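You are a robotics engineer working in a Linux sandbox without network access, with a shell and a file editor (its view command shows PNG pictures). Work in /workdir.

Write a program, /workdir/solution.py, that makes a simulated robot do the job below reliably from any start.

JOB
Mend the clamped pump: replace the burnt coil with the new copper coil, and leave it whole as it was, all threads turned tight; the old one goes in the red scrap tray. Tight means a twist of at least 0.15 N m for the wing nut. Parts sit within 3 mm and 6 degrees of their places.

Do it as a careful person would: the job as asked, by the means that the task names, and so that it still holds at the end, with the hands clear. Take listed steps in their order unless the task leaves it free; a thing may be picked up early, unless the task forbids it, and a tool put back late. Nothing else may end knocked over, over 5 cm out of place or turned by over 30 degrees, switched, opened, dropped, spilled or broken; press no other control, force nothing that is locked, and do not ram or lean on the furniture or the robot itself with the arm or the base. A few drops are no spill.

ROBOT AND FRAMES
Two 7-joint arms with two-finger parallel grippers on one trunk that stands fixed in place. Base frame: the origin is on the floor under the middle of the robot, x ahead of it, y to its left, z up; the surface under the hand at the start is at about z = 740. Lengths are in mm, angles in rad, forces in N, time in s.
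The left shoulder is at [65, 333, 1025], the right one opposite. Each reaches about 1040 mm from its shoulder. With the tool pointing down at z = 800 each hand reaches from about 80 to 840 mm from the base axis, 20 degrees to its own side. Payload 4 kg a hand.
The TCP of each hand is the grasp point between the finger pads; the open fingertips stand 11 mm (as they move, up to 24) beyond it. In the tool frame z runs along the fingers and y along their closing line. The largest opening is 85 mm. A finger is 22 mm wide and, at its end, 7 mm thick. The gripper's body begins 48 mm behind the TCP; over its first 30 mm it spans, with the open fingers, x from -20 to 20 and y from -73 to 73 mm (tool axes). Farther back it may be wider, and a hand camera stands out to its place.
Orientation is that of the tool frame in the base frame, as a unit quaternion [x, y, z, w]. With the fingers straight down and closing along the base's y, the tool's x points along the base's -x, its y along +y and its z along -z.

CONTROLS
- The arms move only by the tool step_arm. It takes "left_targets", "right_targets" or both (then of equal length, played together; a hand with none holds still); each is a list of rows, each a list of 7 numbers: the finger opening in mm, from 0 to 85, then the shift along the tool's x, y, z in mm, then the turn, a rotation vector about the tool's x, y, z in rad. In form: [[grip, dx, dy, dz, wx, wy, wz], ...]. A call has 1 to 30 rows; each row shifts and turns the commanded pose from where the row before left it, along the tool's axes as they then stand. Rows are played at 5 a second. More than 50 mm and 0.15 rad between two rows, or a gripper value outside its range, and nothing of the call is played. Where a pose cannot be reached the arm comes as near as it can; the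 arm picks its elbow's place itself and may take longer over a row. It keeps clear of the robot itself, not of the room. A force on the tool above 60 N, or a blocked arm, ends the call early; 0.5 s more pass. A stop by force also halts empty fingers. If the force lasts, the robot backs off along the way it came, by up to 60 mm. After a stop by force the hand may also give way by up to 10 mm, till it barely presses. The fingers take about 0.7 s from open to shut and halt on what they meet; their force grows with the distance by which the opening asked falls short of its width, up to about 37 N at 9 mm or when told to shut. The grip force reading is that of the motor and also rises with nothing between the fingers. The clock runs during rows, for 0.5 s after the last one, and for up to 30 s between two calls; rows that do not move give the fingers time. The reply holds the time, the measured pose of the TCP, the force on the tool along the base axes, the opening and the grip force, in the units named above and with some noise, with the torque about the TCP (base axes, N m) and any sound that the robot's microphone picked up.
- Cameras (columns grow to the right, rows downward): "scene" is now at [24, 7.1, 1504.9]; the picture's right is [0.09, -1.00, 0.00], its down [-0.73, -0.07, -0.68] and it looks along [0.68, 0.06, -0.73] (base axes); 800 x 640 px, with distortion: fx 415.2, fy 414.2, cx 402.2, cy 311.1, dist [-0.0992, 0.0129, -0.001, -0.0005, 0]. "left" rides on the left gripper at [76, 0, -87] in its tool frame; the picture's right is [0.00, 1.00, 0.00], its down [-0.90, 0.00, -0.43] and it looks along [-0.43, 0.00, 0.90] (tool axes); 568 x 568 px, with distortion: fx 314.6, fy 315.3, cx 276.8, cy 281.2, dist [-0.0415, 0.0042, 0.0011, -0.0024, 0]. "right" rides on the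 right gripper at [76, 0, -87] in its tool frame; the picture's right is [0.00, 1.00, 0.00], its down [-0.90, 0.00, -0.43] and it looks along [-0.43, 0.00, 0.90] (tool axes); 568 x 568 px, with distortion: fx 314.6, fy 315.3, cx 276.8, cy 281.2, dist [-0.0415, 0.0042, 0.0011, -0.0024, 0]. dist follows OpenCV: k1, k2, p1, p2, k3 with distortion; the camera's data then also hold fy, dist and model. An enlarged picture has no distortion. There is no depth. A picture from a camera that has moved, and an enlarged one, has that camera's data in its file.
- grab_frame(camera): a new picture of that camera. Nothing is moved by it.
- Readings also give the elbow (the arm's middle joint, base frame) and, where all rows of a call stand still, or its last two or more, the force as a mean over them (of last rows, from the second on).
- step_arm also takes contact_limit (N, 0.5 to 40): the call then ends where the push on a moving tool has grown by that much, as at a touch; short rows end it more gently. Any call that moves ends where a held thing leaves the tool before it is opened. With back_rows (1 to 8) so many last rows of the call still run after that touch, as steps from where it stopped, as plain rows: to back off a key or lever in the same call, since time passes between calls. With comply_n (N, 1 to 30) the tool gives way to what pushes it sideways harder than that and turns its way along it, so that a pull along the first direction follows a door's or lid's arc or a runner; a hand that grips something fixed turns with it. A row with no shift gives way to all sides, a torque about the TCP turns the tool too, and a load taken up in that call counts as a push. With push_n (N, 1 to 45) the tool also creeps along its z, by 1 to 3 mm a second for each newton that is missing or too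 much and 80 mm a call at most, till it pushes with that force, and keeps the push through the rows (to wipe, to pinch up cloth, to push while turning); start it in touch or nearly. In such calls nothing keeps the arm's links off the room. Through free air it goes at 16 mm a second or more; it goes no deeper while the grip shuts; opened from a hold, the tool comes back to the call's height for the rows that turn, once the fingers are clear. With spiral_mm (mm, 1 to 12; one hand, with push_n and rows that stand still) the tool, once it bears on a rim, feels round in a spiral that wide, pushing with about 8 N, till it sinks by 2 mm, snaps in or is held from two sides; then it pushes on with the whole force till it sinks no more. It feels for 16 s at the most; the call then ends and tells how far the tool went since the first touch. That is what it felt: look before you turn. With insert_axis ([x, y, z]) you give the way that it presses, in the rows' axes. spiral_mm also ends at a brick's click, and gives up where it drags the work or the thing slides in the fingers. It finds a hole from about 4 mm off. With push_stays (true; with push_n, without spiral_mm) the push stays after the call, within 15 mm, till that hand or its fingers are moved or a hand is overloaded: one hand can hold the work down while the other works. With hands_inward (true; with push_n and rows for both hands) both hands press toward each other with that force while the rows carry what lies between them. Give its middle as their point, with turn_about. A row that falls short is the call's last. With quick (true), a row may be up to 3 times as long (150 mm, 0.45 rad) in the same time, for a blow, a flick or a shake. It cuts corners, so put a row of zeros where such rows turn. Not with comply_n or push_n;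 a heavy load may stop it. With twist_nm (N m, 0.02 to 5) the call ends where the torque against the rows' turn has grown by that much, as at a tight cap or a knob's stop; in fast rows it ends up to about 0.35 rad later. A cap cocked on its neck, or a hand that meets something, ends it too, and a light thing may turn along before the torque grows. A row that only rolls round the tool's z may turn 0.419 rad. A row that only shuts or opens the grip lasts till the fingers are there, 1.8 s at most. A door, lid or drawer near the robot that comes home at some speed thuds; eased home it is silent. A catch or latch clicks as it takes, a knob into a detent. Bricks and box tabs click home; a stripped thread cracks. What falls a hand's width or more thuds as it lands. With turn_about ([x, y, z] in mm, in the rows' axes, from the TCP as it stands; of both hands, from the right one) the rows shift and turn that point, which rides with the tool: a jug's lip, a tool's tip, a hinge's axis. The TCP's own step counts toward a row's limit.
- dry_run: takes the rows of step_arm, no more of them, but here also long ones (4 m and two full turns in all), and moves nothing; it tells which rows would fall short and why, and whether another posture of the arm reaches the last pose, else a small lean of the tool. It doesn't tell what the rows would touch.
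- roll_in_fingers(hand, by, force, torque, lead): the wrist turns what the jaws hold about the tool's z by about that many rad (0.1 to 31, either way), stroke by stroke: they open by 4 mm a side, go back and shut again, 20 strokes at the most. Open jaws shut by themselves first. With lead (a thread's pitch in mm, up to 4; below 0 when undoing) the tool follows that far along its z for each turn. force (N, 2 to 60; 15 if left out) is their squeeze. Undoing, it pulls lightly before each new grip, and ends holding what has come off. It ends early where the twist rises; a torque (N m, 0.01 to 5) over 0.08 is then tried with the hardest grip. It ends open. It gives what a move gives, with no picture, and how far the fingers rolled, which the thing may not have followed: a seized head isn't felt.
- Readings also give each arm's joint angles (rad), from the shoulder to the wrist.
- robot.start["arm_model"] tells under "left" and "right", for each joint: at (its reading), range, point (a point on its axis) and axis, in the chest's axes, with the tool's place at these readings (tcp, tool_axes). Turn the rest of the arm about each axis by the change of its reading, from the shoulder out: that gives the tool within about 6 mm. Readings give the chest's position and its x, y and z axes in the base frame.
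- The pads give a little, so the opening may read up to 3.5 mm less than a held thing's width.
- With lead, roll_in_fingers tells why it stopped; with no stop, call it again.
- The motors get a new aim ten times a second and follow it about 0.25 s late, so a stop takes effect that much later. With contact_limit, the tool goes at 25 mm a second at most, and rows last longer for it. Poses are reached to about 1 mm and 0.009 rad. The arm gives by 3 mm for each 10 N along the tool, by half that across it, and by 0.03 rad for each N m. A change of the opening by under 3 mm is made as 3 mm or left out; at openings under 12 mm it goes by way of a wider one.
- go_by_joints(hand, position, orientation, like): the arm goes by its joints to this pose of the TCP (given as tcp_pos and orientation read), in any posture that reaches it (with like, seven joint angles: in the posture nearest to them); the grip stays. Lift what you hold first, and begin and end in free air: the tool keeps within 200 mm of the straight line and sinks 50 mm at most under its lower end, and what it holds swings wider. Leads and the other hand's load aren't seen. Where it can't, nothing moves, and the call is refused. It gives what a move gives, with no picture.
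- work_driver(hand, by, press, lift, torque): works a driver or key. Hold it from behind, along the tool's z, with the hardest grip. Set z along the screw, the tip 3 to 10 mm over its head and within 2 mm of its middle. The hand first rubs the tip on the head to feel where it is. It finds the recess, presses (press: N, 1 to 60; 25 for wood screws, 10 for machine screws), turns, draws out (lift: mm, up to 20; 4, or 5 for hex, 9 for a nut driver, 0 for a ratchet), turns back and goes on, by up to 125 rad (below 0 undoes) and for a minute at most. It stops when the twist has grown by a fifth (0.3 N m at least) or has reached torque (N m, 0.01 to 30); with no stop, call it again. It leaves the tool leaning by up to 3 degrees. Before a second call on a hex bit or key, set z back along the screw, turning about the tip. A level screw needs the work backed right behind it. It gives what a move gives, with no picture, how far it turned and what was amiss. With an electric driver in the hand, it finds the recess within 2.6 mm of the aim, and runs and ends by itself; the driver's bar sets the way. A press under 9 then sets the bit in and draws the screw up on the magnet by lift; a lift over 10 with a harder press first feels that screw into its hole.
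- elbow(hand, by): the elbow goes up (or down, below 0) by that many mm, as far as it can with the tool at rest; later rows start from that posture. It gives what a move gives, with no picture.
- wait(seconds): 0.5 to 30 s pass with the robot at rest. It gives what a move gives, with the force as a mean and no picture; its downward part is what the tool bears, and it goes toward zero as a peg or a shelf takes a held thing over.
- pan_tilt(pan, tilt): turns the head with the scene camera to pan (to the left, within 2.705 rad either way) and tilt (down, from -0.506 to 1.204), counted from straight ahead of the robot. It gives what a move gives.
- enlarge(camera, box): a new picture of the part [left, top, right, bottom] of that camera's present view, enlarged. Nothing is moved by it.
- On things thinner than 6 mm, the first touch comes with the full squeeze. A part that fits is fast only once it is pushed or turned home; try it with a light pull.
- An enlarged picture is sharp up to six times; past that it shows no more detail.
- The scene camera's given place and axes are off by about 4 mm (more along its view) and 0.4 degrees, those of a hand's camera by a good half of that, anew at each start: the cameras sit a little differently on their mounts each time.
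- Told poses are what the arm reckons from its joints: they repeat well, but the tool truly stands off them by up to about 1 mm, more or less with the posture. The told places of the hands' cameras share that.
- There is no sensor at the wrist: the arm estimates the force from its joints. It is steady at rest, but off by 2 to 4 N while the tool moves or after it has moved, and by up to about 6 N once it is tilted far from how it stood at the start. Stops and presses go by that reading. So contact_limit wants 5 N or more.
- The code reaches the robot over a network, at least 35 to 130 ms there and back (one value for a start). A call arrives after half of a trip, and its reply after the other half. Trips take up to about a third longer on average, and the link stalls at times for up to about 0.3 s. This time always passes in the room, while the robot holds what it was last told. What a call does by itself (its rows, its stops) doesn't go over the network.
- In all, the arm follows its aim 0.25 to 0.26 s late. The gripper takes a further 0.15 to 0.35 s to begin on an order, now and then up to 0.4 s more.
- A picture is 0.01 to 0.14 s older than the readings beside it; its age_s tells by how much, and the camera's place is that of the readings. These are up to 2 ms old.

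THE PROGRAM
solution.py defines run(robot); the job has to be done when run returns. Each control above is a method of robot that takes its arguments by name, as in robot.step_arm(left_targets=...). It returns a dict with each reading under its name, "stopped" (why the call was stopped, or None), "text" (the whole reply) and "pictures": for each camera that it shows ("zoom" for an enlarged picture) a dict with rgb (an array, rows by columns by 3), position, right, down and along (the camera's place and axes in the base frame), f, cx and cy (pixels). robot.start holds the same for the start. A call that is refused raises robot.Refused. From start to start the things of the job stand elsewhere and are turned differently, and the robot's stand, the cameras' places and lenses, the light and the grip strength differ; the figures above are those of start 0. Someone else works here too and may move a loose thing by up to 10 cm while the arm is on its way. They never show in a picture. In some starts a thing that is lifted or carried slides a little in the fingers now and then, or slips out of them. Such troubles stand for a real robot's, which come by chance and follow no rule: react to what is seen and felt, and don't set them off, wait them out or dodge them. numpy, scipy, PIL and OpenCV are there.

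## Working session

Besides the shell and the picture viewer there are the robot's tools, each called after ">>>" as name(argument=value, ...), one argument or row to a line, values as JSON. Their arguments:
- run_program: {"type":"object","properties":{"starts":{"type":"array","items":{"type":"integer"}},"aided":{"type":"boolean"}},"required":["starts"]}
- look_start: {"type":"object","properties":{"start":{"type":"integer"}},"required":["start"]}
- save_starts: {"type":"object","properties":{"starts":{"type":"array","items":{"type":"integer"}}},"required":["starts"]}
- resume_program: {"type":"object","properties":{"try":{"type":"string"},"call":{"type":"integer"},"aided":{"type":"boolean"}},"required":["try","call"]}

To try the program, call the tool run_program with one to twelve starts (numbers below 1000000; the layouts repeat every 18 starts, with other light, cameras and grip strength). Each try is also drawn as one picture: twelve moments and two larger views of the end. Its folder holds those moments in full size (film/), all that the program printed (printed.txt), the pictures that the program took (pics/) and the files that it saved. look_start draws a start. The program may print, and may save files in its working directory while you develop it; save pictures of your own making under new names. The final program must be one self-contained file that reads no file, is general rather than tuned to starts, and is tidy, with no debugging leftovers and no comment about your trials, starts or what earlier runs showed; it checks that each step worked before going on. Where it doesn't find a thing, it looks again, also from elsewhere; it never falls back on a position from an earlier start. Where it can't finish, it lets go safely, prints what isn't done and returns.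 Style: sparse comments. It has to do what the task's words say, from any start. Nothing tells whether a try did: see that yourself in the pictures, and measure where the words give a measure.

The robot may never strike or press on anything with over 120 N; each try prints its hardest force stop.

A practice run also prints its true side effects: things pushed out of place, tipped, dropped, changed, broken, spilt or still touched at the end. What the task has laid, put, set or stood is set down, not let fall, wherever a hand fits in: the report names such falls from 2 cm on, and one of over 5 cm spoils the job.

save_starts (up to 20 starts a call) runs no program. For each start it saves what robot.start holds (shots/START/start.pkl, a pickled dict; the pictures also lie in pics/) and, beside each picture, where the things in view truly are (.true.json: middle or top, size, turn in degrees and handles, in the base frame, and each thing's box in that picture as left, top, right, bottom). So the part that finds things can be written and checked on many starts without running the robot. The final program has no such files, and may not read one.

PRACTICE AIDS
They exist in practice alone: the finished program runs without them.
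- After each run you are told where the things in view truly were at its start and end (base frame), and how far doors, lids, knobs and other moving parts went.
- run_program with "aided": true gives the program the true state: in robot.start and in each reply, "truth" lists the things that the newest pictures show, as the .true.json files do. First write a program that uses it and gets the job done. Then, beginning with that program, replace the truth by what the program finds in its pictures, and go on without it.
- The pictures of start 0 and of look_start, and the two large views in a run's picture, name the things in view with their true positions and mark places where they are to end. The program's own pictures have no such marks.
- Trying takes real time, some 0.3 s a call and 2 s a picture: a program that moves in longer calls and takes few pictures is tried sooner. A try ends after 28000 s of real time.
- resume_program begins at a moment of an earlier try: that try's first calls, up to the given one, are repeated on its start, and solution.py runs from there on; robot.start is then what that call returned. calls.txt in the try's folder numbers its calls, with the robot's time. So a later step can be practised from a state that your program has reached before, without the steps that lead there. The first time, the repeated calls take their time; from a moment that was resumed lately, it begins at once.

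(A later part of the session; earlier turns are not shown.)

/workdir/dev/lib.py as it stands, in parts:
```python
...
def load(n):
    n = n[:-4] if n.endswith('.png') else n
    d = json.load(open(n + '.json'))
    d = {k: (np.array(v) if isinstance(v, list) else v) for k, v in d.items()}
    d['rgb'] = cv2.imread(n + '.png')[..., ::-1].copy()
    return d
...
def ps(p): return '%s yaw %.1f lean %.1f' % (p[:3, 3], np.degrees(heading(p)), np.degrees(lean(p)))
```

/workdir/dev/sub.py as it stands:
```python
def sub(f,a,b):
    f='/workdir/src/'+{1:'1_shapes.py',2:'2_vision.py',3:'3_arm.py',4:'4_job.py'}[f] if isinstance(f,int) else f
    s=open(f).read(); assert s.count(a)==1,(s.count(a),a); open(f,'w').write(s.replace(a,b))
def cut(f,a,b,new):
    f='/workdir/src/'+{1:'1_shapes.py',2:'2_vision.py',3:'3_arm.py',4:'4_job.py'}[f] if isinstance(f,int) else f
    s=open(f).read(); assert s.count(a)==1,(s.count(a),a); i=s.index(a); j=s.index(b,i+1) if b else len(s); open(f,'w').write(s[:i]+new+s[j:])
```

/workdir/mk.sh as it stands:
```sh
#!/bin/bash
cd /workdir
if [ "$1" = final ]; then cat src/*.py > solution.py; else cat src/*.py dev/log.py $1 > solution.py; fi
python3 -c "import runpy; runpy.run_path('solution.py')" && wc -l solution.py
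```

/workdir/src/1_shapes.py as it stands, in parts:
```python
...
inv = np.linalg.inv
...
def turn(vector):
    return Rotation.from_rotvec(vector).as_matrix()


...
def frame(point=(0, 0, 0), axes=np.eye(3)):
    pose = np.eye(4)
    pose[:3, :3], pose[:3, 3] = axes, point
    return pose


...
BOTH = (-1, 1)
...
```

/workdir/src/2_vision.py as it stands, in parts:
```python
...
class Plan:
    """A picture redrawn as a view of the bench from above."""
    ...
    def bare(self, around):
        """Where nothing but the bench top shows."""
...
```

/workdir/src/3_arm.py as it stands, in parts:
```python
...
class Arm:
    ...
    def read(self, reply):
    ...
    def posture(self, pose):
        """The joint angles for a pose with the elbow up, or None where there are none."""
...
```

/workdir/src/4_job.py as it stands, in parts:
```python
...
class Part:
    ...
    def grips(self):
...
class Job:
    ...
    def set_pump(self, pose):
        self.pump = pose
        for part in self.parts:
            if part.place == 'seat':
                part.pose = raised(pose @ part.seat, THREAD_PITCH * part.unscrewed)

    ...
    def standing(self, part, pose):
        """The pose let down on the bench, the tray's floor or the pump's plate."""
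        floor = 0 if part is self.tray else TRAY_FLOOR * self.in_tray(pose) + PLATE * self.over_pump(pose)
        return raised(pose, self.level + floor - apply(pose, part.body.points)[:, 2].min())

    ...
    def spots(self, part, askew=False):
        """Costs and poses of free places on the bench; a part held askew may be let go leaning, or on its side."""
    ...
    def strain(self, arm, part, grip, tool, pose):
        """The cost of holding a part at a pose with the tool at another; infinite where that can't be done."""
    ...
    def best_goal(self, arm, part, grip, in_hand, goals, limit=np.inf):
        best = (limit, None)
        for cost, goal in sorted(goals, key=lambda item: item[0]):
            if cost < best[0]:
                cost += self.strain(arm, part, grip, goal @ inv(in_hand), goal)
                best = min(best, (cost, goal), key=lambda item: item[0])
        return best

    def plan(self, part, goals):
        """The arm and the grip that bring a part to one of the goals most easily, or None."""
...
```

```bash
cd /workdir && cat dev/tip.py; echo ------; cat dev/log.py; echo ------; cat dev/lib.py; echo -----; cat dev/lg.sh dev/sum.sh; tail -30 runs/017_start3/printed.txt; tail -5 runs/017_start3/calls.txt
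```

```text
def _tip(self, part, yaw, pitch, height):
    arm, grip = self.plan(part, self.spots(part))
    if not self.take(arm, part, grip): return
    y = inv(part.in_hand)[:3, 1]
    goals = [(c - 0.2 * abs(wrap(heading(g))) + abs(wrap(heading(g) - yaw)) * .3, raised(self.standing(part, g @ frame(axes=turn(y * pitch))), height)) for c, g in self.spots(part)]
    tool = self.aim(arm, goals) @ inv(part.in_hand)
    _log('TIP', part.name, arm.posture(tool))
    self.travel(arm, tool)
    arm.open_to(60.0); arm.play(STILL); part.place = None
    arm.back_off()
    try:
        self.search(part)
        _log('FOUND', _ps(part.pose), _tr(part))
        for _ in range(4):
            if not part.lying: break
            try:
                self.free_hands()
                if part.place is None: self.search(part)
                self.carry(part, 'seat')
            except Mishap as m: print('Trying', m)
        _log('STOOD', _ps(part.pose), _tr(part))
    except Failure as f: print('Stopped', f)
def _steps(self):
    n = self.nuts[0]; P = functools.partial
    return [('s', self.survey), ('n', P(self.deliver, n, 'bench')),
            ('t', P(_tip, self, self.new, 1.6, 1.1, 10)), ('t', P(_tip, self, self.new, -1.6, 1.1, 20)),
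            ('t', P(_tip, self, n, 1.6, 1.15, 20)), ('t', P(_tip, self, n, -1.6, 1.15, 30)), ('t', P(_tip, self, n, 2.6, 1.0, 60)), ('t', P(_tip, self, n, 0, 1.1, 40))]
Job.steps = _steps
------


# ==== dev logging
import traceback, time as _time
np.set_printoptions(precision=1, suppress=True, linewidth=220)
_S = dict(t=0, n=0, truth=[], calls=0, depth=0)
def _ps(p): return 'None' if p is None else '%s y%.1f l%.1f' % (p[:3, 3], np.degrees(heading(p)), np.degrees(lean(p)))
def _log(*a): print('%4d %6.1f' % (_S['calls'], _S['t']), ' ' * _S['depth'], *a, flush=True)
_NAMES = {'first wing nut': 'wing nut', 'second wing nut': 'wing nut', 'cover': 'volute cover', 'new coil': 'new copper coil', 'scrap tray': 'red scrap tray'}
def _tr(part):
    out = [t for t in _S['truth'] if t['name'] == _NAMES.get(part.name, part.name) and 'centre' in t]
    if not out or part.pose is None: return ''
    t = min(out, key=lambda t: norm(np.array(t['centre']) - part.middle))
    return 'TRUE %s foot %s y%s t%s' % (t['centre'][:2], t['foot_top_z'][0], t['yaw'] + 90, t['tilt'])
class _Robot:
    def __init__(s, r): s._r = r; s.start = r.start; s.Refused = r.Refused
    def __getattr__(s, n):
        f = getattr(s._r, n)
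        def g(**k):
            rep = f(**k); _S['calls'] += 1
            _S['t'] = rep.get('time_s', _S['t']); _S['truth'] = rep.get('truth', _S['truth'])
            extra = [l for l in rep['text'].split('\n') if l.startswith(('sound', 'heard', 'micro')) or 'thud' in l or 'crack' in l or 'click' in l]
            if rep.get('stopped') or extra: _log('  stop:', (rep.get('stopped') or '')[:90], extra or '', [l for l in rep['text'].split('\n') if 'first touch' in l] or '')
            job = _S.get('job')
            for arm in job.arms if job and _S['truth'] else []:
                if arm.load and arm.load.place == 'hand' and arm.side + '_tcp_pos' in rep:
                    tool = frame(rep[arm.side + '_tcp_pos'], Rotation.from_quat(rep[arm.side + '_orientation']).as_matrix())
                    out = [t for t in _S['truth'] if t['name'] == _NAMES.get(arm.load.name, arm.load.name) and 'centre' in t]
                    if not out: continue
                    t = min(out, key=lambda t: norm(np.array(t['centre']) - tool[:3, 3]))
                    rel = apply(inv(tool), t['centre']); old = _S.get('rel')
                    if old is None or old[0] is not arm.load.grip or old[2] is not arm.load: _S['rel'] = (arm.load.grip, rel, arm.load)
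                    elif norm(rel - old[1]) > 3:
                        _log('  TRUE SLIDE', arm.load.name, rel - old[1], 'tilt', t['tilt'], 'foot', t['foot_top_z'][0]); _S['rel'] = (arm.load.grip, rel, arm.load)
            return rep
        return g
def _draw(shot, shape, pose, others, text):
    im = shot.rgb.copy()
    for u, v in shot.outline(shape, pose, others)[1]: cv2.circle(im, (int(round(u)), int(round(v))), 1, (0, 255, 0), -1)
    cv2.putText(im, text, (4, 34), 0, 0.7, (255, 255, 0), 2)
    cv2.imwrite('v%04d.jpg' % _S['calls'], im[..., ::-1], [1, 80])
_match = match
def match(shot, shape, poses, shifts, step, play, others=(), axes=np.eye(3), keep=4):
    t = _time.process_time()
    m, p = _match(shot, shape, poses, shifts, step, play, others, axes, keep)
    name = next((k for k, v in globals().items() if v is shape), 'PUMP')
    _log('  match %s %.2f (tint %.2f)' % (name, m, shot.tint_share(shape, p, others)), _ps(p), 'cpu %.1f' % (_time.process_time() - t))
    _draw(shot, shape, p, others, '%s %.2f' % (name, m))
    return m, p
def _wrap(name, after=None):
    f = getattr(Job, name)
    def g(self, *a, **k):
        words = [x.name if isinstance(x, Part) else x.side if isinstance(x, Arm) else x for x in a if isinstance(x, (Part, Arm, str, int, float))]
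        if after is None: _log(name, *words)
        _S['depth'] += 1
        try: r = f(self, *a, **k)
        finally: _S['depth'] -= 1
        if after: _log(name, *words, '->', *after(self, r, *a))
        return r
    setattr(Job, name, g)
for _n in ('deliver', 'search', 'take', 'set_down', 'insert', 'unscrew', 'start_thread', 'tighten', 'tell_coils', 'hunt_on_pump'): _wrap(_n)
_wrap('calibrate', lambda s, r, arm: (_ps(s.pump), arm.camera.mount[:3, 3], rotvec(arm.camera.mount) * 1000))
_wrap('refit_pump', lambda s, r, *a: (_ps(s.pump),))
_wrap('look', lambda s, r, arm, part: (r, _ps(part.pose), _tr(part)))
_wrap('look_at_load', lambda s, r, arm: (r, 'slid', (arm.load.in_hand @ arm.load.grip.pose)[:3, 3], np.degrees(rotvec(arm.load.in_hand @ arm.load.grip.pose)), _ps(arm.load.pose), _tr(arm.load)))
_wrap('lower', lambda s, r, arm, goal, lim: ('gap %.1f' % r, 'off', (arm.load.pose - goal)[:2, 3], _tr(arm.load)))
_wrap('feel_in', lambda s, r, arm, goal: ('gap %.1f' % r, 'off', (arm.load.pose - goal)[:2, 3], _tr(arm.load)))
_wrap('shut_on', lambda s, r, arm, part, grip: (arm.width, arm.pose[:3, 3], 'j', arm.joints, _tr(part)))
_wrap("turn_nut", lambda s, r, arm, *a: ("%.2f" % arm.load.unscrewed, "w", arm.width, "Mz %.2f" % arm.moment[2]) + ((arm.pose[:3, 3], _tr(arm.load)) if abs(a[0]) > 2 else ()))
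_wrap('comes_off', lambda s, r, arm: (r, arm.pose[:3, 3]))
_wrap('let_go', lambda s, r, arm, place: ('Mz %.2f' % arm.moment[2],))
_wrap('plan', lambda s, r, part, goals: (len(goals), r and (r[0].side, 'w', r[1].width, 'tool', (part.pose @ r[1].pose)[:3, 2], (part.pose @ r[1].pose)[:3, 0])))
_init = Job.__init__
def _i(self, r): _init(self, r); _S['job'] = self
Job.__init__ = _i
_run = run
def run(robot):
    try: _run(_Robot(robot))
    except Exception: traceback.print_exc(); print(traceback.format_exc())
    _log('END'); print('.' * 3000)
------
import glob, json, time, pickle, sys
for _f in sorted(glob.glob('/workdir/src/*.py')): exec(compile(open(_f).read(), _f, 'exec'))
np.set_printoptions(precision=2, suppress=True, linewidth=200)
def load(n):
    n = n[:-4] if n.endswith('.png') else n
    d = json.load(open(n + '.json'))
    d = {k: (np.array(v) if isinstance(v, list) else v) for k, v in d.items()}
    d['rgb'] = cv2.imread(n + '.png')[..., ::-1].copy()
    return d
def und(c):
    if 'dist' not in c: return c
    K=np.array([[c['f'],0,c['cx']],[0,c['fy'],c['cy']],[0,0,1]]);K2=K.copy();K2[1,1]=c['f']
    return dict(c,rgb=cv2.undistort(c['rgb'],K,np.array(c['dist']),None,K2))
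def draw(shot, things, text=''):
    im = shot.rgb.copy()
    for k, (shape, pose) in enumerate(things):
        _, uv, _ = shot.outline(shape, pose, things[:k] + things[k+1:], 4000)
        for u, v in uv: cv2.circle(im, (int(round(u)), int(round(v))), 0 if shot.scale(pose[:3,3]) < 3 else 1, [(0,255,0),(255,0,255),(0,255,255),(255,255,0)][k % 4], -1)
    cv2.putText(im, text, (4, 16), 0, 0.5, (255, 255, 0), 1)
    return im
def sheet(ims, cols=3, out='/tmp/m.png', size=None):
    if size: ims = [cv2.resize(i, (size, size * i.shape[0] // i.shape[1]), interpolation=cv2.INTER_AREA) for i in ims]
    h = max(i.shape[0] for i in ims); w = max(i.shape[1] for i in ims)
    ims = [np.pad(i, ((0, h - i.shape[0]), (0, w - i.shape[1]), (0, 0))) for i in ims]
    ims += [np.zeros_like(ims[0])] * (-len(ims) % cols)
    cv2.imwrite(out, np.vstack([np.hstack(ims[i:i + cols]) for i in range(0, len(ims), cols)])[..., ::-1])
def ps(p): return '%s yaw %.1f lean %.1f' % (p[:3, 3], np.degrees(heading(p)), np.degrees(lean(p)))
-----
#!/bin/bash
sed -e 's/stop: stopped in row [0-9]* (\(left\|right\) hand): /stop: /' -e 's/the force on the tool changed by as much as was asked.*/contact/' -e 's/it sank and bears again, or is held from two sides; the comm[a-z]*/sank/' -e 's/the \(left\|right\) tool went since the first touch//' -e 's/ cpu [0-9.]*//' -e 's/array//g' -e 's/  */ /g' /workdir/runs/$1*$2/printed.txt | cut -c1-190
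#!/bin/bash
for d in /workdir/runs/$1_*; do s=${d##*_}; echo "== $s $(grep END $d/printed.txt)"; /workdir/dev/lg.sh $1 $s | grep 'SLIDE\|Trying\|Stopped\|search\|feel_in\|look .* False\|load.*False\|thud\|crack\|tight at\|Error\|Traceback' | cut -c1-150 | head -${2:-14}; done
  96  175.4     comes_off left -> False [667.9  47.3 899.3]
 104  186.4     shut_on left first wing nut -> 3.2 [667.   46.6 898.1] j [ 0.2  1.1 -0.8  0.7  0.7  1.5  1.2] TRUE [668.0, 47.0] foot 863.0 y73.0 t0
 105  189.9     turn_nut left -3.1365046661990172 0.3 -> 5.70 w 3.2 Mz -0.12 [667.8  48.  898.8] TRUE [668.0, 47.0] foot 864.0 y253.0 t0
 106  191.0     comes_off left -> False [667.8  48.  898.8]
 114  201.9     shut_on left first wing nut -> 3.2 [667.3  47.4 899.6] j [ 0.3  1.1 -0.7  0.7  0.6  1.5  1.2] TRUE [668.0, 47.0] foot 864.0 y253.0 t0
 115  205.2     turn_nut left -3.133320075124108 0.3 -> 6.20 w 3.2 Mz -0.35 [667.8  47.4 900.2] TRUE [668.0, 47.0] foot 864.0 y72.0 t0
 116  206.4     comes_off left -> True [667.5  47.7 902.8]
 117  207.5   set_down left bench
 120  213.8    look_at_load left -> True slid [0. 0. 0.] [0. 0. 0.] [510.7 255.7 780.4] y-0.1 l0.2 TRUE [511.0, 255.0] foot 780.0 y0.0 t0
 122  217.4       stop: stopped in row 6 (left hand): the force on the tool changed by as much as was asked; the c  
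 122  217.4    lower left 5 -> gap 0.6 off [-0.3 -0.8] TRUE [510.0, 254.0] foot 740.0 y0.0 t0
 124  220.1    let_go left bench -> Mz -0.09
 125  220.1       match NUT 0.84 (tint 0.80) [508.8 254.3 740.4] y0.3 l0.0 cpu 0.2
 125  220.1    look left first wing nut -> True [508.8 254.3 740.4] y0.3 l0.0 TRUE [510.0, 254.0] foot 740.0 y0.0 t0
 125  220.1  plan new coil -> 128 ('left', 'w', 34, 'tool', array([ 0.2,  0.1, -1. ]), array([0.9, 0.2, 0.2]))
 125  220.1  take left new coil
 130  227.5      match COIL 0.94 (tint 0.72) [681.6 -47.5 740.7] y14.9 l0.1 cpu 0.3
 130  227.5   look left new coil -> True [681.6 -47.5 740.7] y14.9 l0.1 TRUE [682.0, -48.0] foot 740.0 y15.0 t0
 133  233.6   shut_on left new coil -> 34.0 [678.3 -48.3 778.1] j [ 0.8  1.2  0.6  0.8 -0.5  1.2 -0.7] TRUE [682.0, -48.0] foot 740.0 y15.0 t0
Stopped: the new coil cannot be brought to its place in this grip. Not done: t; t; t; t; t; t.
 134  235.0  set_down left bench
 138  244.8      match COIL 0.79 (tint 0.79) [639.7 285.3 778.9] y0.2 l0.2 cpu 0.2
 138  244.8   look_at_load left -> True slid [-0.4 -0.2  0.4] [-0.  -0.   0.1] [639.7 285.3 778.9] y0.2 l0.2 TRUE [641.0, 285.0] foot 778.0 y0.0 t0
 140  248.9      stop: stopped in row 6 (left hand): the force on the tool changed by as much as was asked; the c  
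 140  248.9   lower left 5 -> gap 0.4 off [0.1 0.7] TRUE [641.0, 285.0] foot 740.0 y0.0 t0
 142  252.0   let_go left bench -> Mz -0.04
 143  252.0      match COIL 0.91 (tint 0.72) [640.2 285.9 740.5] y-0.0 l0.0 cpu 0.3
 143  252.0   look left new coil -> True [640.2 285.9 740.5] y-0.0 l0.0 TRUE [641.0, 285.0] foot 740.0 y0.0 t0
 146  258.3  END
.....................................................................................................................................................................................................................................................................................................................................................................................................................................................................................................................................................................................................................................................................................................................................................................................................................................................................................................................................................................................................................................................................................................................................................................................................................................................................................................................................................................................................................................................................................................................................................................................................................................................................................................................................................................................................................................................................................................................................................................................................................................................................................................................................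...................................................................................................................................................................................................................................................................................................................................................................................................................................................................................................................................................................................................................................................................................................................................................................................................................................................................................................................................................................................
142 252.0 s step_arm
143 252.0 s enlarge
144 253.7 s step_arm
145 254.6 s step_arm
146 258.3 s go_by_joints
```

```bash
cd /workdir && cat > /tmp/feas.py <<'E'
exec(open('/workdir/dev/lib.py').read())
class R:
    class Refused(Exception): pass
    start = pickle.load(open('/workdir/shots/3/start.pkl','rb'))
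j = Job(R)
j.set_pump(frame((668,100,740)))
j.bare = np.ones(Plan.POINTS.shape[:2], np.uint8); j.clutter = j.bare == 0
for part in (j.new, j.nuts[0]):
  for side in part.sides[:2]:
    for yaw in np.arange(0, 6.2, 0.8):
        part.pose = j.standing(part, frame((560, -100, 740), turn(Z*yaw) @ side)); part.place = 'bench'
        t = time.time()
        goals = j.spots(part, True)
        c = j.plan(part, goals)
        if c is None: print(part.name, 'yaw %.1f' % yaw, None, len(part.grips()), '%.1fs' % (time.time()-t)); continue
        arm, grip = c
        cost, goal = j.best_goal(arm, part, grip, inv(grip.pose), goals)
        print(part.name, 'yaw %.1f' % yaw, arm.side, 'w %.1f' % grip.width, 'pick tool z', (part.pose @ grip.pose)[:3,2], 'cost %.1f' % cost, ps(goal), 'tool z', (goal @ grip.pose)[:3, 2], arm.posture(goal @ grip.pose), '%.1fs' % (time.time()-t))
E
python3 /tmp/feas.py
```

```text
new coil yaw 0.0 right w 37.0 pick tool z [ 0.    0.48 -0.88] cost 5.0 [642.5  -80.   746.62] yaw 45.0 lean 22.9 tool z [ 0.44 -0.44 -0.78] [ 0.71  1.05  0.    1.29  0.86  0.96 -2.07] 1.4s
new coil yaw 0.8 right w 37.0 pick tool z [-0.34  0.33 -0.88] cost 5.0 [642.5  -80.   746.62] yaw 45.0 lean 22.9 tool z [ 0.44 -0.44 -0.78] [ 0.71  1.05  0.    1.29  0.86  0.96 -2.07] 1.2s
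new coil yaw 1.6 right w 37.0 pick tool z [ 0.  0. -1.] cost 6.6 [642.5  280.   746.62] yaw 90.0 lean 22.9 tool z [ 0.92 -0.   -0.39] [ 1.12  1.47  0.    0.71  1.46  0.99 -2.05] 0.7s
new coil yaw 2.4 left w 37.0 pick tool z [-0.32 -0.35 -0.88] cost 4.8 [642.5  280.   746.62] yaw 0.0 lean 22.9 tool z [ 0.   -0.62 -0.78] [-0.24  1.06  0.    1.25 -0.73  1.14 -0.91] 1.7s
new coil yaw 3.2 left w 37.0 pick tool z [ 0.03 -0.48 -0.88] cost 4.8 [642.5  280.   746.62] yaw 0.0 lean 22.9 tool z [ 0.   -0.62 -0.78] [-0.24  1.06  0.    1.25 -0.73  1.14 -0.91] 2.6s
new coil yaw 4.0 right w 37.0 pick tool z [ 0.36 -0.31 -0.88] cost 5.0 [642.5  -80.   746.62] yaw 45.0 lean 22.9 tool z [ 0.44 -0.44 -0.78] [ 0.71  1.05  0.    1.29  0.86  0.96 -2.07] 1.5s
new coil yaw 4.8 left w 37.0 pick tool z [ 0.48  0.04 -0.88] cost 4.8 [642.5  280.   746.62] yaw 0.0 lean 22.9 tool z [ 0.   -0.62 -0.78] [-0.24  1.06  0.    1.25 -0.73  1.14 -0.91] 2.0s
new coil yaw 5.6 left w 37.0 pick tool z [ 0.3   0.37 -0.88] cost 4.8 [642.5  280.   746.62] yaw 0.0 lean 22.9 tool z [-0.   -0.62 -0.78] [-0.24  1.06  0.    1.25 -0.73  1.14 -0.91] 2.0s
new coil yaw 0.0 right w 33.0 pick tool z [ 0.  0. -1.] cost 6.3 [642.5 280.  747.4] yaw 0.0 lean 22.9 tool z [ 0.92  0.   -0.39] [ 1.12  1.46  0.    0.71  1.46  0.99 -2.05] 0.7s
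new coil yaw 0.8 right w 33.0 pick tool z [ 0.  0. -1.] cost 6.3 [642.5 280.  747.4] yaw 0.0 lean 22.9 tool z [ 0.92  0.   -0.39] [ 1.12  1.46  0.    0.71  1.46  0.99 -2.05] 1.3s
new coil yaw 1.6 right w 33.0 pick tool z [-0.  0. -1.] cost 6.3 [642.5 280.  747.4] yaw 0.0 lean 22.9 tool z [ 0.92  0.   -0.39] [ 1.12  1.46  0.    0.71  1.46  0.99 -2.05] 2.3s
new coil yaw 2.4 right w 33.0 pick tool z [ 0.18 -0.17 -0.97] cost 5.6 [642.5 280.  747.4] yaw 0.0 lean 22.9 tool z [ 0.8   0.   -0.61] [ 1.07  1.39  0.    0.65  1.08  0.91 -1.69] 1.3s
new coil yaw 3.2 left w 33.0 pick tool z [ 0.48  0.03 -0.88] cost 4.8 [642.5 -80.  747.4] yaw 0.0 lean 22.9 tool z [ 0.62  0.   -0.78] [ 0.81  1.    0.    1.4   1.14  0.52 -1.77] 2.0s
new coil yaw 4.0 left w 33.0 pick tool z [ 0.31  0.36 -0.88] cost 4.8 [642.5 -80.  747.4] yaw 0.0 lean 22.9 tool z [ 0.62 -0.   -0.78] [ 0.81  1.    0.    1.4   1.14  0.52 -1.77] 2.1s
new coil yaw 4.8 right w 33.0 pick tool z [ 0.  0. -1.] cost 6.3 [642.5 280.  747.4] yaw 0.0 lean 22.9 tool z [ 0.92  0.   -0.39] [ 1.12  1.46  0.    0.71  1.46  0.99 -2.05] 1.3s
new coil yaw 5.6 right w 33.0 pick tool z [-0.19  0.16 -0.97] cost 5.6 [642.5 280.  747.4] yaw 0.0 lean 22.9 tool z [ 0.8  -0.   -0.61] [ 1.07  1.39  0.    0.65  1.08  0.91 -1.69] 1.1s
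first wing nut yaw 0.0 None 2 0.1s
first wing nut yaw 0.8 right w 29.3 pick tool z [ 0.  0. -1.] cost 6.5 [660.   267.5  742.61] yaw 90.0 lean 22.9 tool z [ 0.92 -0.   -0.39] [ 1.1   1.46  0.    0.75  1.49  0.97 -2.09] 0.4s
first wing nut yaw 1.6 None 2 0.1s
first wing nut yaw 2.4 None 2 0.1s
first wing nut yaw 3.2 right w 29.3 pick tool z [ 0. -0. -1.] cost 6.5 [660.   267.5  742.61] yaw 90.0 lean 22.9 tool z [ 0.92 -0.   -0.39] [ 1.1   1.46  0.    0.75  1.49  0.97 -2.09] 0.6s
first wing nut yaw 4.0 right w 29.3 pick tool z [-0. -0. -1.] cost 6.5 [660.   267.5  742.61] yaw 90.0 lean 22.9 tool z [ 0.92 -0.   -0.39] [ 1.1   1.46  0.    0.75  1.49  0.97 -2.09] 0.5s
first wing nut yaw 4.8 left w 29.3 pick tool z [ 0.  0. -1.] cost 6.6 [660.   267.5  742.61] yaw 0.0 lean 22.9 tool z [ 0.   -0.92 -0.39] [-0.37  1.39  0.    0.93 -1.03  1.55  2.39] 0.6s
first wing nut yaw 5.6 None 2 0.1s
first wing nut yaw 0.0 None 2 0.1s
first wing nut yaw 0.8 right w 29.3 pick tool z [-0. -0. -1.] cost 6.7 [505.   140.   742.61] yaw 45.0 lean 22.9 tool z [ 0.76 -0.52 -0.38] [ 1.27  1.45  0.    0.77  1.08  1.55 -2.35] 0.4s
first wing nut yaw 1.6 None 2 0.1s
first wing nut yaw 2.4 None 2 0.1s
first wing nut yaw 3.2 right w 29.3 pick tool z [ 0.  0. -1.] cost 6.7 [505.   140.   742.61] yaw 45.0 lean 22.9 tool z [ 0.76 -0.52 -0.38] [ 1.27  1.45  0.    0.77  1.08  1.55 -2.35] 0.5s
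first wing nut yaw 4.0 right w 29.3 pick tool z [ 0. -0. -1.] cost 6.7 [505.   140.   742.61] yaw 45.0 lean 22.9 tool z [ 0.76 -0.52 -0.38] [ 1.27  1.45  0.    0.77  1.08  1.55 -2.35] 0.4s
first wing nut yaw 4.8 left w 29.3 pick tool z [-0. -0. -1.] cost 6.9 [535.    -2.5  742.61] yaw 135.0 lean 22.9 tool z [ 0.52  0.76 -0.38] [ 1.08  1.42  0.    0.86  0.96  1.64 -2.33] 0.5s
first wing nut yaw 5.6 None 2 0.1s/workdir/src/4_job.py:354: RuntimeWarning: overflow encountered in multiply
  clear = cv2.distanceTransform(np.uint8(~self.clutter), cv2.DIST_L2, 5) * Plan.CELL
/workdir/src/4_job.py:356: RuntimeWarning: overflow encountered in multiply
  free = (cv2.distanceTransform(self.bare, cv2.DIST_L2, 5) * Plan.CELL > radius + 30) & (far > 150 + radius)
```

```bash
cd /workdir && cat > /tmp/feas2.py <<'E'
exec(open('/workdir/dev/lib.py').read())
class R:
    class Refused(Exception): pass
    start = pickle.load(open('/workdir/shots/3/start.pkl','rb'))
j = Job(R)
j.set_pump(frame((668,100,740)))
j.bare = np.ones(Plan.POINTS.shape[:2], np.uint8); j.bare[0,0]=0; j.clutter = j.bare == 0
part = j.nuts[0]
for yaw in np.arange(0, 6.2, 0.8):
    part.pose = j.standing(part, frame((560, -100, 740), turn(Z*yaw) @ part.sides[0])); part.place = 'bench'
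    goals = j.spots(part, True)
    for arm in j.arms:
        for g in part.grips():
            tool = part.pose @ g.pose
            print('%.1f' % yaw, arm.side, tool[:3,0], arm.posture(tool), '%.1f' % j.strain(arm, part, g, tool, part.pose), '%.1f' % j.best_goal(arm, part, g, inv(g.pose), goals)[0])
E
python3 /tmp/feas2.py
```

```text
0.0 left [-0.  1.  0.] [ 0.73  1.14  0.    0.85  0.    1.16 -2.3 ] 0.2 21.7
0.0 left [-0. -1.  0.] [0.73 1.14 0.   0.85 0.   1.16 0.84] 0.0 6.6
0.0 right [-0.  1.  0.] [0.4  0.87 0.   1.49 0.   0.78 1.17] 0.0 21.7
0.0 right [-0. -1.  0.] [ 0.4   0.87  0.    1.49  0.    0.78 -1.98] 0.0 6.5
0.8 left [-0.72  0.7   0.  ] None inf 21.7
0.8 left [ 0.72 -0.7   0.  ] [0.71 1.16 0.   0.81 0.   1.18 0.06] 0.0 6.6
0.8 right [-0.72  0.7   0.  ] [ 0.4   0.89  0.    1.43 -0.    0.81  1.97] 0.0 21.7
0.8 right [ 0.72 -0.7   0.  ] [ 0.4   0.89  0.    1.43 -0.    0.81 -1.18] 0.0 6.5
1.6 left [-1.   -0.03  0.  ] [0.69 1.14 0.   0.84 0.   1.16 2.42] 0.4 21.7
1.6 left [1.   0.03 0.  ] [ 0.69  1.14  0.    0.84  0.    1.16 -0.72] 0.0 6.6
1.6 right [-1.   -0.03  0.  ] [ 0.42  0.91  0.    1.4  -0.    0.84  2.75] 1.1 21.7
1.6 right [1.   0.03 0.  ] [ 0.42  0.91  0.    1.4  -0.    0.84 -0.39] 0.0 6.5
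2.4 left [-0.68 -0.74 -0.  ] [0.69 1.11 0.   0.91 0.   1.12 1.63] 0.0 21.7
2.4 left [0.68 0.74 0.  ] [ 0.69  1.11  0.    0.91  0.    1.12 -1.52] 0.0 6.6
2.4 right [-0.68 -0.74 -0.  ] [ 0.44  0.91  0.    1.4   0.    0.84 -2.75] 1.1 21.7
2.4 right [0.68 0.74 0.  ] [0.44 0.91 0.   1.4  0.   0.84 0.39] 0.0 6.5
3.2 left [ 0.06 -1.   -0.  ] [ 0.69  1.08  0.    0.98 -0.    1.08  0.82] 0.0 21.7
3.2 left [-0.06  1.    0.  ] [ 0.69  1.08  0.    0.98 -0.    1.08 -2.32] 0.2 6.6
3.2 right [ 0.06 -1.   -0.  ] [ 0.46  0.89  0.    1.43  0.    0.82 -1.97] 0.0 21.7
3.2 right [-0.06  1.    0.  ] [0.46 0.89 0.   1.43 0.   0.82 1.17] 0.0 6.5
4.0 left [ 0.76 -0.65  0.  ] [ 0.71  1.07  0.    1.01 -0.    1.06  0.  ] 0.0 21.7
4.0 left [-0.76  0.65  0.  ] None inf 6.6
4.0 right [ 0.76 -0.65  0.  ] [ 0.46  0.87  0.    1.49  0.    0.78 -1.17] 0.0 21.7
4.0 right [-0.76  0.65  0.  ] [0.46 0.87 0.   1.49 0.   0.78 1.97] 0.0 6.5
4.8 left [1.   0.09 0.  ] [ 0.73  1.08  0.    0.98  0.    1.08 -0.82] 0.0 21.7
4.8 left [-1.   -0.09  0.  ] [0.73 1.08 0.   0.98 0.   1.08 2.33] 0.3 6.6
4.8 right [1.   0.09 0.  ] [ 0.44  0.86  0.    1.52 -0.    0.76 -0.35] 0.0 21.7
4.8 right [-1.   -0.09  0.  ] [ 0.44  0.86  0.    1.52 -0.    0.76  2.79] 1.2 6.5
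5.6 left [ 0.63  0.78 -0.  ] [ 0.73  1.11  0.    0.91 -0.    1.12 -1.62] 0.0 21.7
5.6 left [-0.63 -0.78  0.  ] [ 0.73  1.11  0.    0.91 -0.    1.12  1.52] 0.0 6.6
5.6 right [ 0.63  0.78 -0.  ] [ 0.42  0.86  0.    1.52 -0.    0.77  0.47] 0.0 21.7
5.6 right [-0.63 -0.78  0.  ] [ 0.42  0.86  0.    1.52 -0.    0.77 -2.67] 0.9 6.5
```

```bash
cd /workdir && python3 - <<'E'
exec(open('/workdir/dev/sub.py').read())
sub('/workdir/dev/tip.py', "axes=turn(y * pitch))), height)) for c, g in self.spots(part)]", "axes=turn(y * pitch * s))), height)) for c, g in self.spots(part) for s in BOTH]")
E
./mk.sh dev/tip.py; grep -n "step_arm\|go_by" runs/017_start3/calls.txt | sed -n '100,104p'; sed -n '120,127p' runs/017_start3/calls.txt
```

```text
1534 solution.py
114:114 201.9 s step_arm
115:115 205.2 s step_arm
116:116 206.4 s step_arm
117:117 207.5 s step_arm
118:118 208.5 s step_arm
120 213.8 s step_arm
121 215.5 s step_arm
122 217.4 s step_arm
123 218.6 s step_arm
124 220.1 s step_arm
125 220.2 s enlarge
126 221.8 s step_arm
127 222.9 s step_arm
```

>>> run_program(
  starts=[3],
  aided=true,
)

```text
start 3: the program ran to its end; ended at 521 s after 281 calls; force stops 0; side effects: none; picture: runs/018_start3/film.png
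truly, at the start (base frame, mm): copper coil middle [668.0, 121.0, 783.0], turned -90.0 degrees; new copper coil middle [682.0, -48.0, 759.0], turned -75.0 degrees; terminal bridge middle [668.0, 100.0, 807.0], turned -90.0 degrees; rotor housing middle [668.0, 100.0, 833.0], turned -90.0 degrees; seal ring middle [668.0, 100.0, 848.0], turned -90.0 degrees; volute cover middle [654.0, 100.0, 875.0], turned -90.0 degrees; wing nut middle [668.0, 153.0, 867.0], turned -90.0 degrees; wing nut middle [668.0, 47.0, 867.0], turned -90.0 degrees; burnt coil middle [668.0, 79.0, 783.0], turned -90.0 degrees; red scrap tray top [547.0, 54.0, 744.0], turned -97.0 degrees; thumb nut middle [576.0, 473.0, 759.0], turned -90.0 degrees; rotor middle [688.0, 410.0, 824.0], turned -90.0 degrees; red scrap tray middle [547.0, 54.0, 757.0], turned -97.0 degrees; thumb nut middle [576.0, 523.0, 759.0], turned -90.0 degrees; spinner cap middle [631.0, 515.0, 763.0], turned -90.0 degrees; link plug middle [688.0, 465.0, 766.0], turned -90.0 degrees
truly, at the end (base frame, mm): 
.................................................................................................................................................................................................................................................................................................................................................................................................................................................................................................................................................................................................................................................................................................................................................................................................................................................................................................................................................................................................................................................................................................................................................................................................................................................................................................................................................................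..................................................................................................................................................................................................................................................................................................................................................................................................................................................................................................................................................................................................................................................................................................................................................................................................................................................................................................................................................................................................................................................................................................................................................................................................................................
```

```bash
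cd /workdir && dev/lg.sh 018 | sed -n '/take left new coil/,$p' | grep -v '^\.\.\.' | head -150
```

```text
 116 212.3 take left new coil
 121 219.3 match COIL 0.94 (tint 0.71) [681.1 -46.8 740.6] y15.0 l0.1
 121 219.3 look left new coil -> True [681.1 -46.8 740.6] y15.0 l0.1 TRUE [682.0, -48.0] foot 740.0 y15.0 t0
 124 225.2 shut_on left new coil -> 34.0 [677.4 -48.2 777.8] j [ 0.8 1.2 0.6 0.8 -0.5 1.1 -0.7] TRUE [682.0, -48.0] foot 740.0 y15.0 t0
 125 226.6 TIP new coil [-0.4 0.9 0. 2. -1. 1. -0.3]
 131 239.7 search new coil
 136 246.7 match COIL 0.25 (tint 0.11) [432.5 253.9 740.5] y90.2 l0.0
 136 246.7 match COIL 0.82 (tint 0.87) [428.9 234.8 759.4] y91.4 l90.0
 136 246.7 FOUND [428.9 234.8 759.4] y91.4 l90.0 TRUE [430.0, 254.0] foot 740.0 y91.0 t90
 136 246.7 plan new coil -> 1152 ('left', 'w', np.float64(33.00264720606956), 'tool', ([ 0. , -0.5, -0.9]), ([-0. , 0.9, -0.5]))
 136 246.7 take left new coil
 140 257.4 match COIL 0.69 (tint 0.32) [430.1 234. 759.3] y91.2 l90.0
 140 257.4 look left new coil -> True [430.1 234. 759.3] y91.2 l90.0 TRUE [430.0, 254.0] foot 740.0 y91.0 t90
 144 263.8 shut_on left new coil -> 34.0 [429.9 259.9 771. ] j [ 0.2 0.8 0.5 2.1 -1.2 0.9 -0.3] TRUE [430.0, 254.0] foot 740.0 y91.0 t90
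 145 265.1 set_down left bench
 149 274.0 match COIL 0.91 (tint 0.72) [ 561. -140.4 787.9] y-0.1 l23.2
 149 274.0 look_at_load left -> True slid [-0.2 0. -0.9] [ 0. -0.4 -0.1] [ 561. -140.4 787.9] y-0.1 l23.2 TRUE [569.0, -142.0] foot 780.0 y0.0 t23
 151 278.1 stop: contact
 151 278.1 lower left 5 -> gap -0.0 off [-0. -0.4] TRUE [570.0, -142.0] foot 740.0 y0.0 t23
 153 280.8 let_go left bench -> Mz 0.03
 154 280.8 match COIL 0.93 (tint 0.71) [ 558.7 -141.6 740.7] y-0.1 l0.1
 154 280.8 look left new coil -> True [ 558.7 -141.6 740.7] y-0.1 l0.1 TRUE [560.0, -142.0] foot 740.0 y0.0 t0
 154 280.8 STOOD [ 558.7 -141.6 740.7] y-0.1 l0.1 TRUE [560.0, -142.0] foot 740.0 y0.0 t0
 154 280.8 plan new coil -> 128 ('left', 'w', 38, 'tool', ([-0., 0., -1.]), ([-0., -1., -0.]))
 154 280.8 take left new coil
 161 292.5 match COIL 0.85 (tint 0.79) [ 558.7 -140.4 740.8] y-0.2 l0.1
 161 292.5 look left new coil -> True [ 558.7 -140.4 740.8] y-0.2 l0.1 TRUE [560.0, -142.0] foot 740.0 y0.0 t0
 164 298.8 shut_on left new coil -> 38.0 [ 558.6 -141. 778.5] j [ 0.7 1.2 -0.2 0.7 0.2 1.3 0.7] TRUE [559.0, -141.0] foot 740.0 y-1.0 t0
 165 300.2 TIP new coil [-0. 1.1 0. 1.5 -0.7 1.5 2.8]
 171 312.5 search new coil
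 178 324.6 match COIL 0.30 (tint 0.19) [391.4 138.7 740.4] y42.0 l0.0
 178 324.6 match COIL 0.90 (tint 0.91) [376.8 126.6 757.4] y132.4 l90.0
 178 324.6 FOUND [376.8 126.6 757.4] y132.4 l90.0 TRUE [392.0, 138.0] foot 740.0 y-47.0 t90
 178 324.6 plan new coil -> 1152 ('left', 'w', np.float64(37.00168439624355), 'tool', ([-0.4, -0.3, -0.9]), ([ 0.6, 0.6, -0.5]))
 178 324.6 take left new coil
 182 334.4 match COIL 0.93 (tint 0.72) [376.4 125.8 757.4] y132.1 l90.0
 182 334.4 look left new coil -> True [376.4 125.8 757.4] y132.1 l90.0 TRUE [392.0, 138.0] foot 740.0 y-47.0 t90
 187 341.9 shut_on left new coil -> 38.0 [395.2 142.8 768.8] j [ 0.2 0.8 0. 1.8 -0.6 0.9 -0.5] TRUE [392.0, 139.0] foot 740.0 y223.0 t90
 188 343.2 set_down left bench
 192 352.7 match COIL 0.87 (tint 0.76) [ 562.1 -140.1 788. ] y0.2 l22.9
 192 352.7 look_at_load left -> True slid [ 0.8 0.7 -0.5] [0. 0.1 0.1] [ 562.1 -140.1 788. ] y0.2 l22.9 TRUE [563.0, -148.0] foot 781.0 y180.0 t23
 194 357.0 stop: contact
 194 357.0 lower left 5 -> gap -0.4 off [ 0.5 -0.1] TRUE [564.0, -149.0] foot 740.0 y180.0 t23
 196 359.9 let_go left bench -> Mz -0.09
 197 359.9 match COIL 0.95 (tint 0.75) [ 563.6 -135.9 740.5] y0.2 l0.0
 197 359.9 look left new coil -> True [ 563.6 -135.9 740.5] y0.2 l0.0 TRUE [564.0, -137.0] foot 740.0 y180.0 t0
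 197 359.9 STOOD [ 563.6 -135.9 740.5] y0.2 l0.0 TRUE [564.0, -137.0] foot 740.0 y180.0 t0
 197 359.9 plan first wing nut -> 128 ('left', 'w', 3.2, 'tool', ([ 0., 0., -1.]), ([ 1., -0., 0.]))
 197 359.9 take left first wing nut
 202 368.6 match NUT 0.85 (tint 0.79) [511.9 256.8 740.5] y0.0 l0.0
 202 368.6 look left first wing nut -> True [511.9 256.8 740.5] y0.0 l0.0 TRUE [513.0, 256.0] foot 740.0 y-1.0 t0
 205 374.1 shut_on left first wing nut -> 3.2 [511.3 256.8 776.1] j [ 0.2 0.7 0.1 1.8 -0.2 0.6 -0. ] TRUE [513.0, 256.0] foot 740.0 y0.0 t0
 206 375.5 TIP first wing nut [ 0.7 1.3 0. 1.2 0.8 1.6 -2.6]
 212 389.2 search first wing nut
 219 400.7 match NUT 0.79 (tint 0.90) [511.3 264.6 740.4] y91.8 l0.0
 219 400.7 FOUND [511.3 264.6 740.4] y91.8 l0.0 TRUE [513.0, 263.0] foot 740.0 y92.0 t0
 219 400.7 STOOD [511.3 264.6 740.4] y91.8 l0.0 TRUE [513.0, 263.0] foot 740.0 y92.0 t0
 219 400.7 plan first wing nut -> 128 ('left', 'w', 3.2, 'tool', ([-0., 0., -1.]), ([-0., 1., 0.]))
 219 400.7 take left first wing nut
 223 407.9 match NUT 0.87 (tint 0.72) [511.4 263.9 740.5] y91.9 l0.0
 223 407.9 look left first wing nut -> True [511.4 263.9 740.5] y91.9 l0.0 TRUE [513.0, 263.0] foot 740.0 y92.0 t0
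 229 416.0 shut_on left first wing nut -> 3.2 [511.2 264.5 776.1] j [ 0.4 0.7 0.3 1.8 -0.4 0.7 -1.4] TRUE [512.0, 263.0] foot 740.0 y91.0 t1
 230 417.3 TIP first wing nut [-0.6 1.1 0. 1.7 -0.9 1.4 2.8]
 231 419.5 TRUE SLIDE first wing nut [-3. -0.2 0.5] tilt 1 foot 928.0
 236 432.7 search first wing nut
 241 439.3 match NUT 0.76 (tint 0.90) [458.8 295.8 740.4] y89.7 l0.0
 241 439.3 FOUND [458.8 295.8 740.4] y89.7 l0.0 TRUE [460.0, 295.0] foot 740.0 y270.0 t0
 241 439.3 STOOD [458.8 295.8 740.4] y89.7 l0.0 TRUE [460.0, 295.0] foot 740.0 y270.0 t0
 241 439.3 plan first wing nut -> 128 ('left', 'w', 3.2, 'tool', ([-0., 0., -1.]), ([0., 1., 0.]))
 241 439.3 take left first wing nut
 245 446.5 match NUT 0.84 (tint 0.70) [458.6 295.7 740.5] y89.8 l0.0
 245 446.5 look left first wing nut -> True [458.6 295.7 740.5] y89.8 l0.0 TRUE [460.0, 295.0] foot 740.0 y270.0 t0
 248 452.1 shut_on left first wing nut -> 3.2 [458.7 295.3 775.6] j [ 0.2 0.6 0.2 2. -0.3 0.5 -1.4] TRUE [459.0, 296.0] foot 740.0 y-90.0 t1
 249 453.5 TIP first wing nut [0.8 0.8 0. 2.1 1.4 1. 0.2]
 251 462.2 TRUE SLIDE first wing nut [ 3.2 -1.9 -0.3] tilt 50 foot 935.0
 256 470.4 search first wing nut
 261 477.9 match NUT 0.51 (tint 0.77) [545.9 290.2 740.5] y54.0 l0.0
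 261 477.9 match NUT 0.21 (tint 0.68) [548. 289.3 750.8] y-108.7 l120.0
 262 477.9 match NUT 0.08 (tint 0.24) [562.6 384.3 740.5] y26.1 l0.0
 262 477.9 match NUT 0.12 (tint 0.32) [561.7 379.9 747.2] y-163.0 l90.0
 263 477.9 match NUT 0.09 (tint 0.02) [625.3 186. 740.5] y-175.7 l0.0
 263 477.9 match NUT 0.14 (tint 0.18) [621.6 178.3 750.8] y70.3 l120.0
 264 477.9 match NUT 0.08 (tint 0.20) [554.5 384.9 740.5] y149.1 l0.0
 264 477.9 match NUT 0.08 (tint 0.19) [550.3 380.3 747.2] y160.7 l90.0
 265 477.9 match NUT 0.11 (tint 0.49) [621. 384.4 740.5] y157.0 l0.0
 265 477.9 match NUT 0.12 (tint 0.58) [621.3 380.1 747.2] y164.7 l90.0
 266 477.9 match NUT 0.10 (tint 0.39) [658.9 387. 740.5] y98.1 l0.0
 266 477.9 match NUT 0.10 (tint 0.38) [656.5 379.9 747.2] y155.8 l90.0
 267 477.9 match NUT 0.08 (tint 0.06) [574.2 468.6 740.5] y18.5 l0.0
 267 477.9 match NUT 0.10 (tint 0.11) [566.4 464.6 747.2] y157.8 l90.0
 268 477.9 match NUT 0.12 (tint 0.04) [609.9 92.8 740.5] y88.0 l0.0
 268 477.9 match NUT 0.15 (tint 0.13) [611.3 84.9 756.7] y-74.1 l90.0
 268 477.9 FOUND [545.9 290.2 740.5] y54.0 l0.0 TRUE [549.0, 288.0] foot 740.0 y42.0 t180
 268 477.9 STOOD [545.9 290.2 740.5] y54.0 l0.0 TRUE [549.0, 288.0] foot 740.0 y42.0 t180
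 268 477.9 plan first wing nut -> 128 ('left', 'w', 3.2, 'tool', ([ 0., -0., -1.]), ([ 0.6, 0.8, -0. ]))
 268 477.9 take left first wing nut
 272 506.3 match NUT 0.43 (tint 0.77) [545.5 285.6 740.5] y57.1 l0.0
 272 506.3 look left first wing nut -> True [545.5 285.6 740.5] y57.1 l0.0 TRUE [549.0, 288.0] foot 740.0 y42.0 t180
Stopped: the fingers missed the first wing nut. Not done: t.
 281 520.7 END
```

View /workdir/runs/018_start3/film.png

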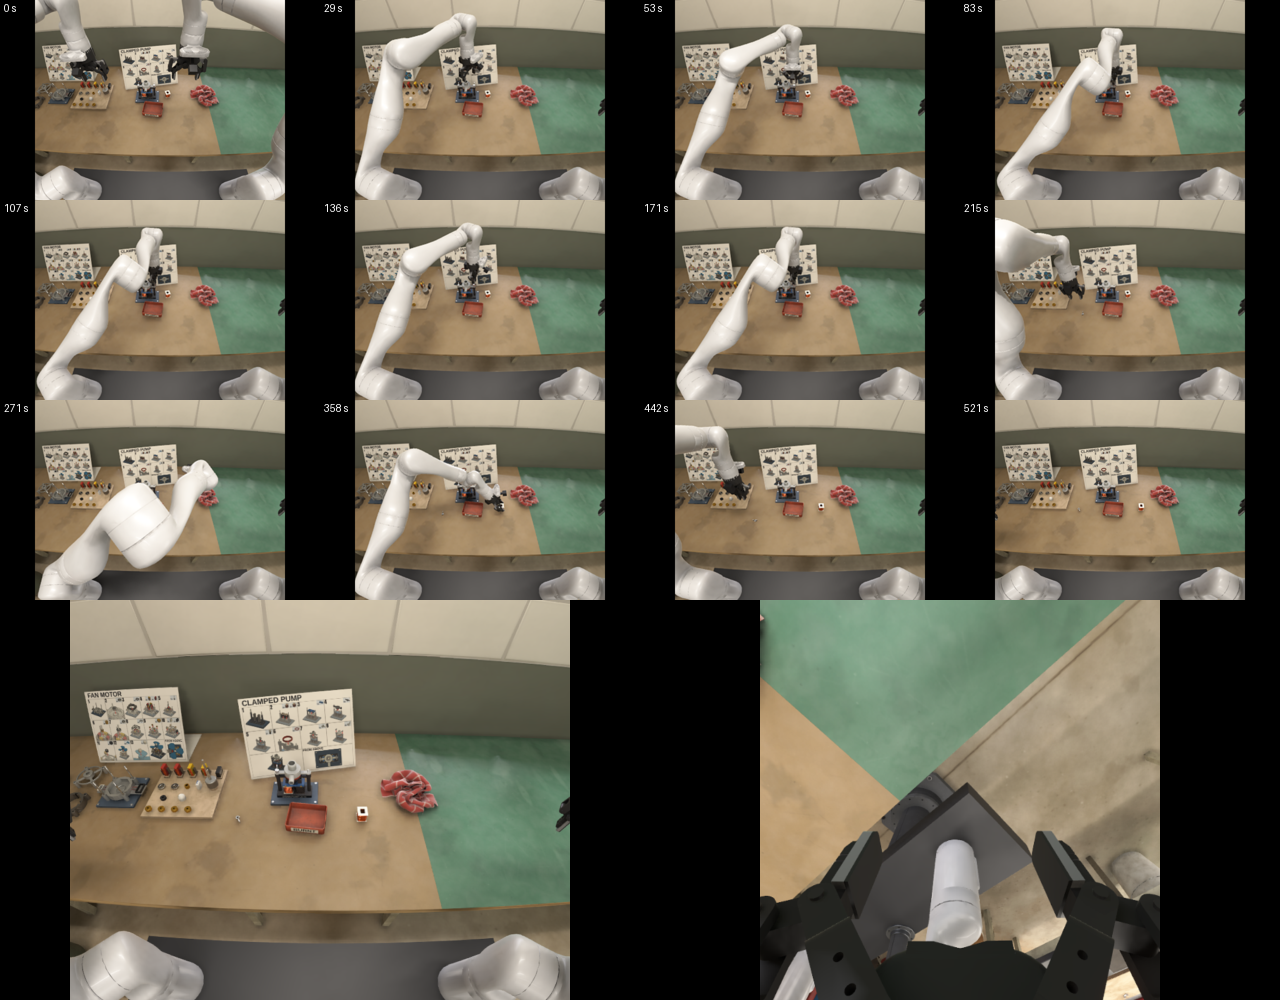

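```bash
cd /workdir && ./mk.sh
```

```text
1505 solution.py
```

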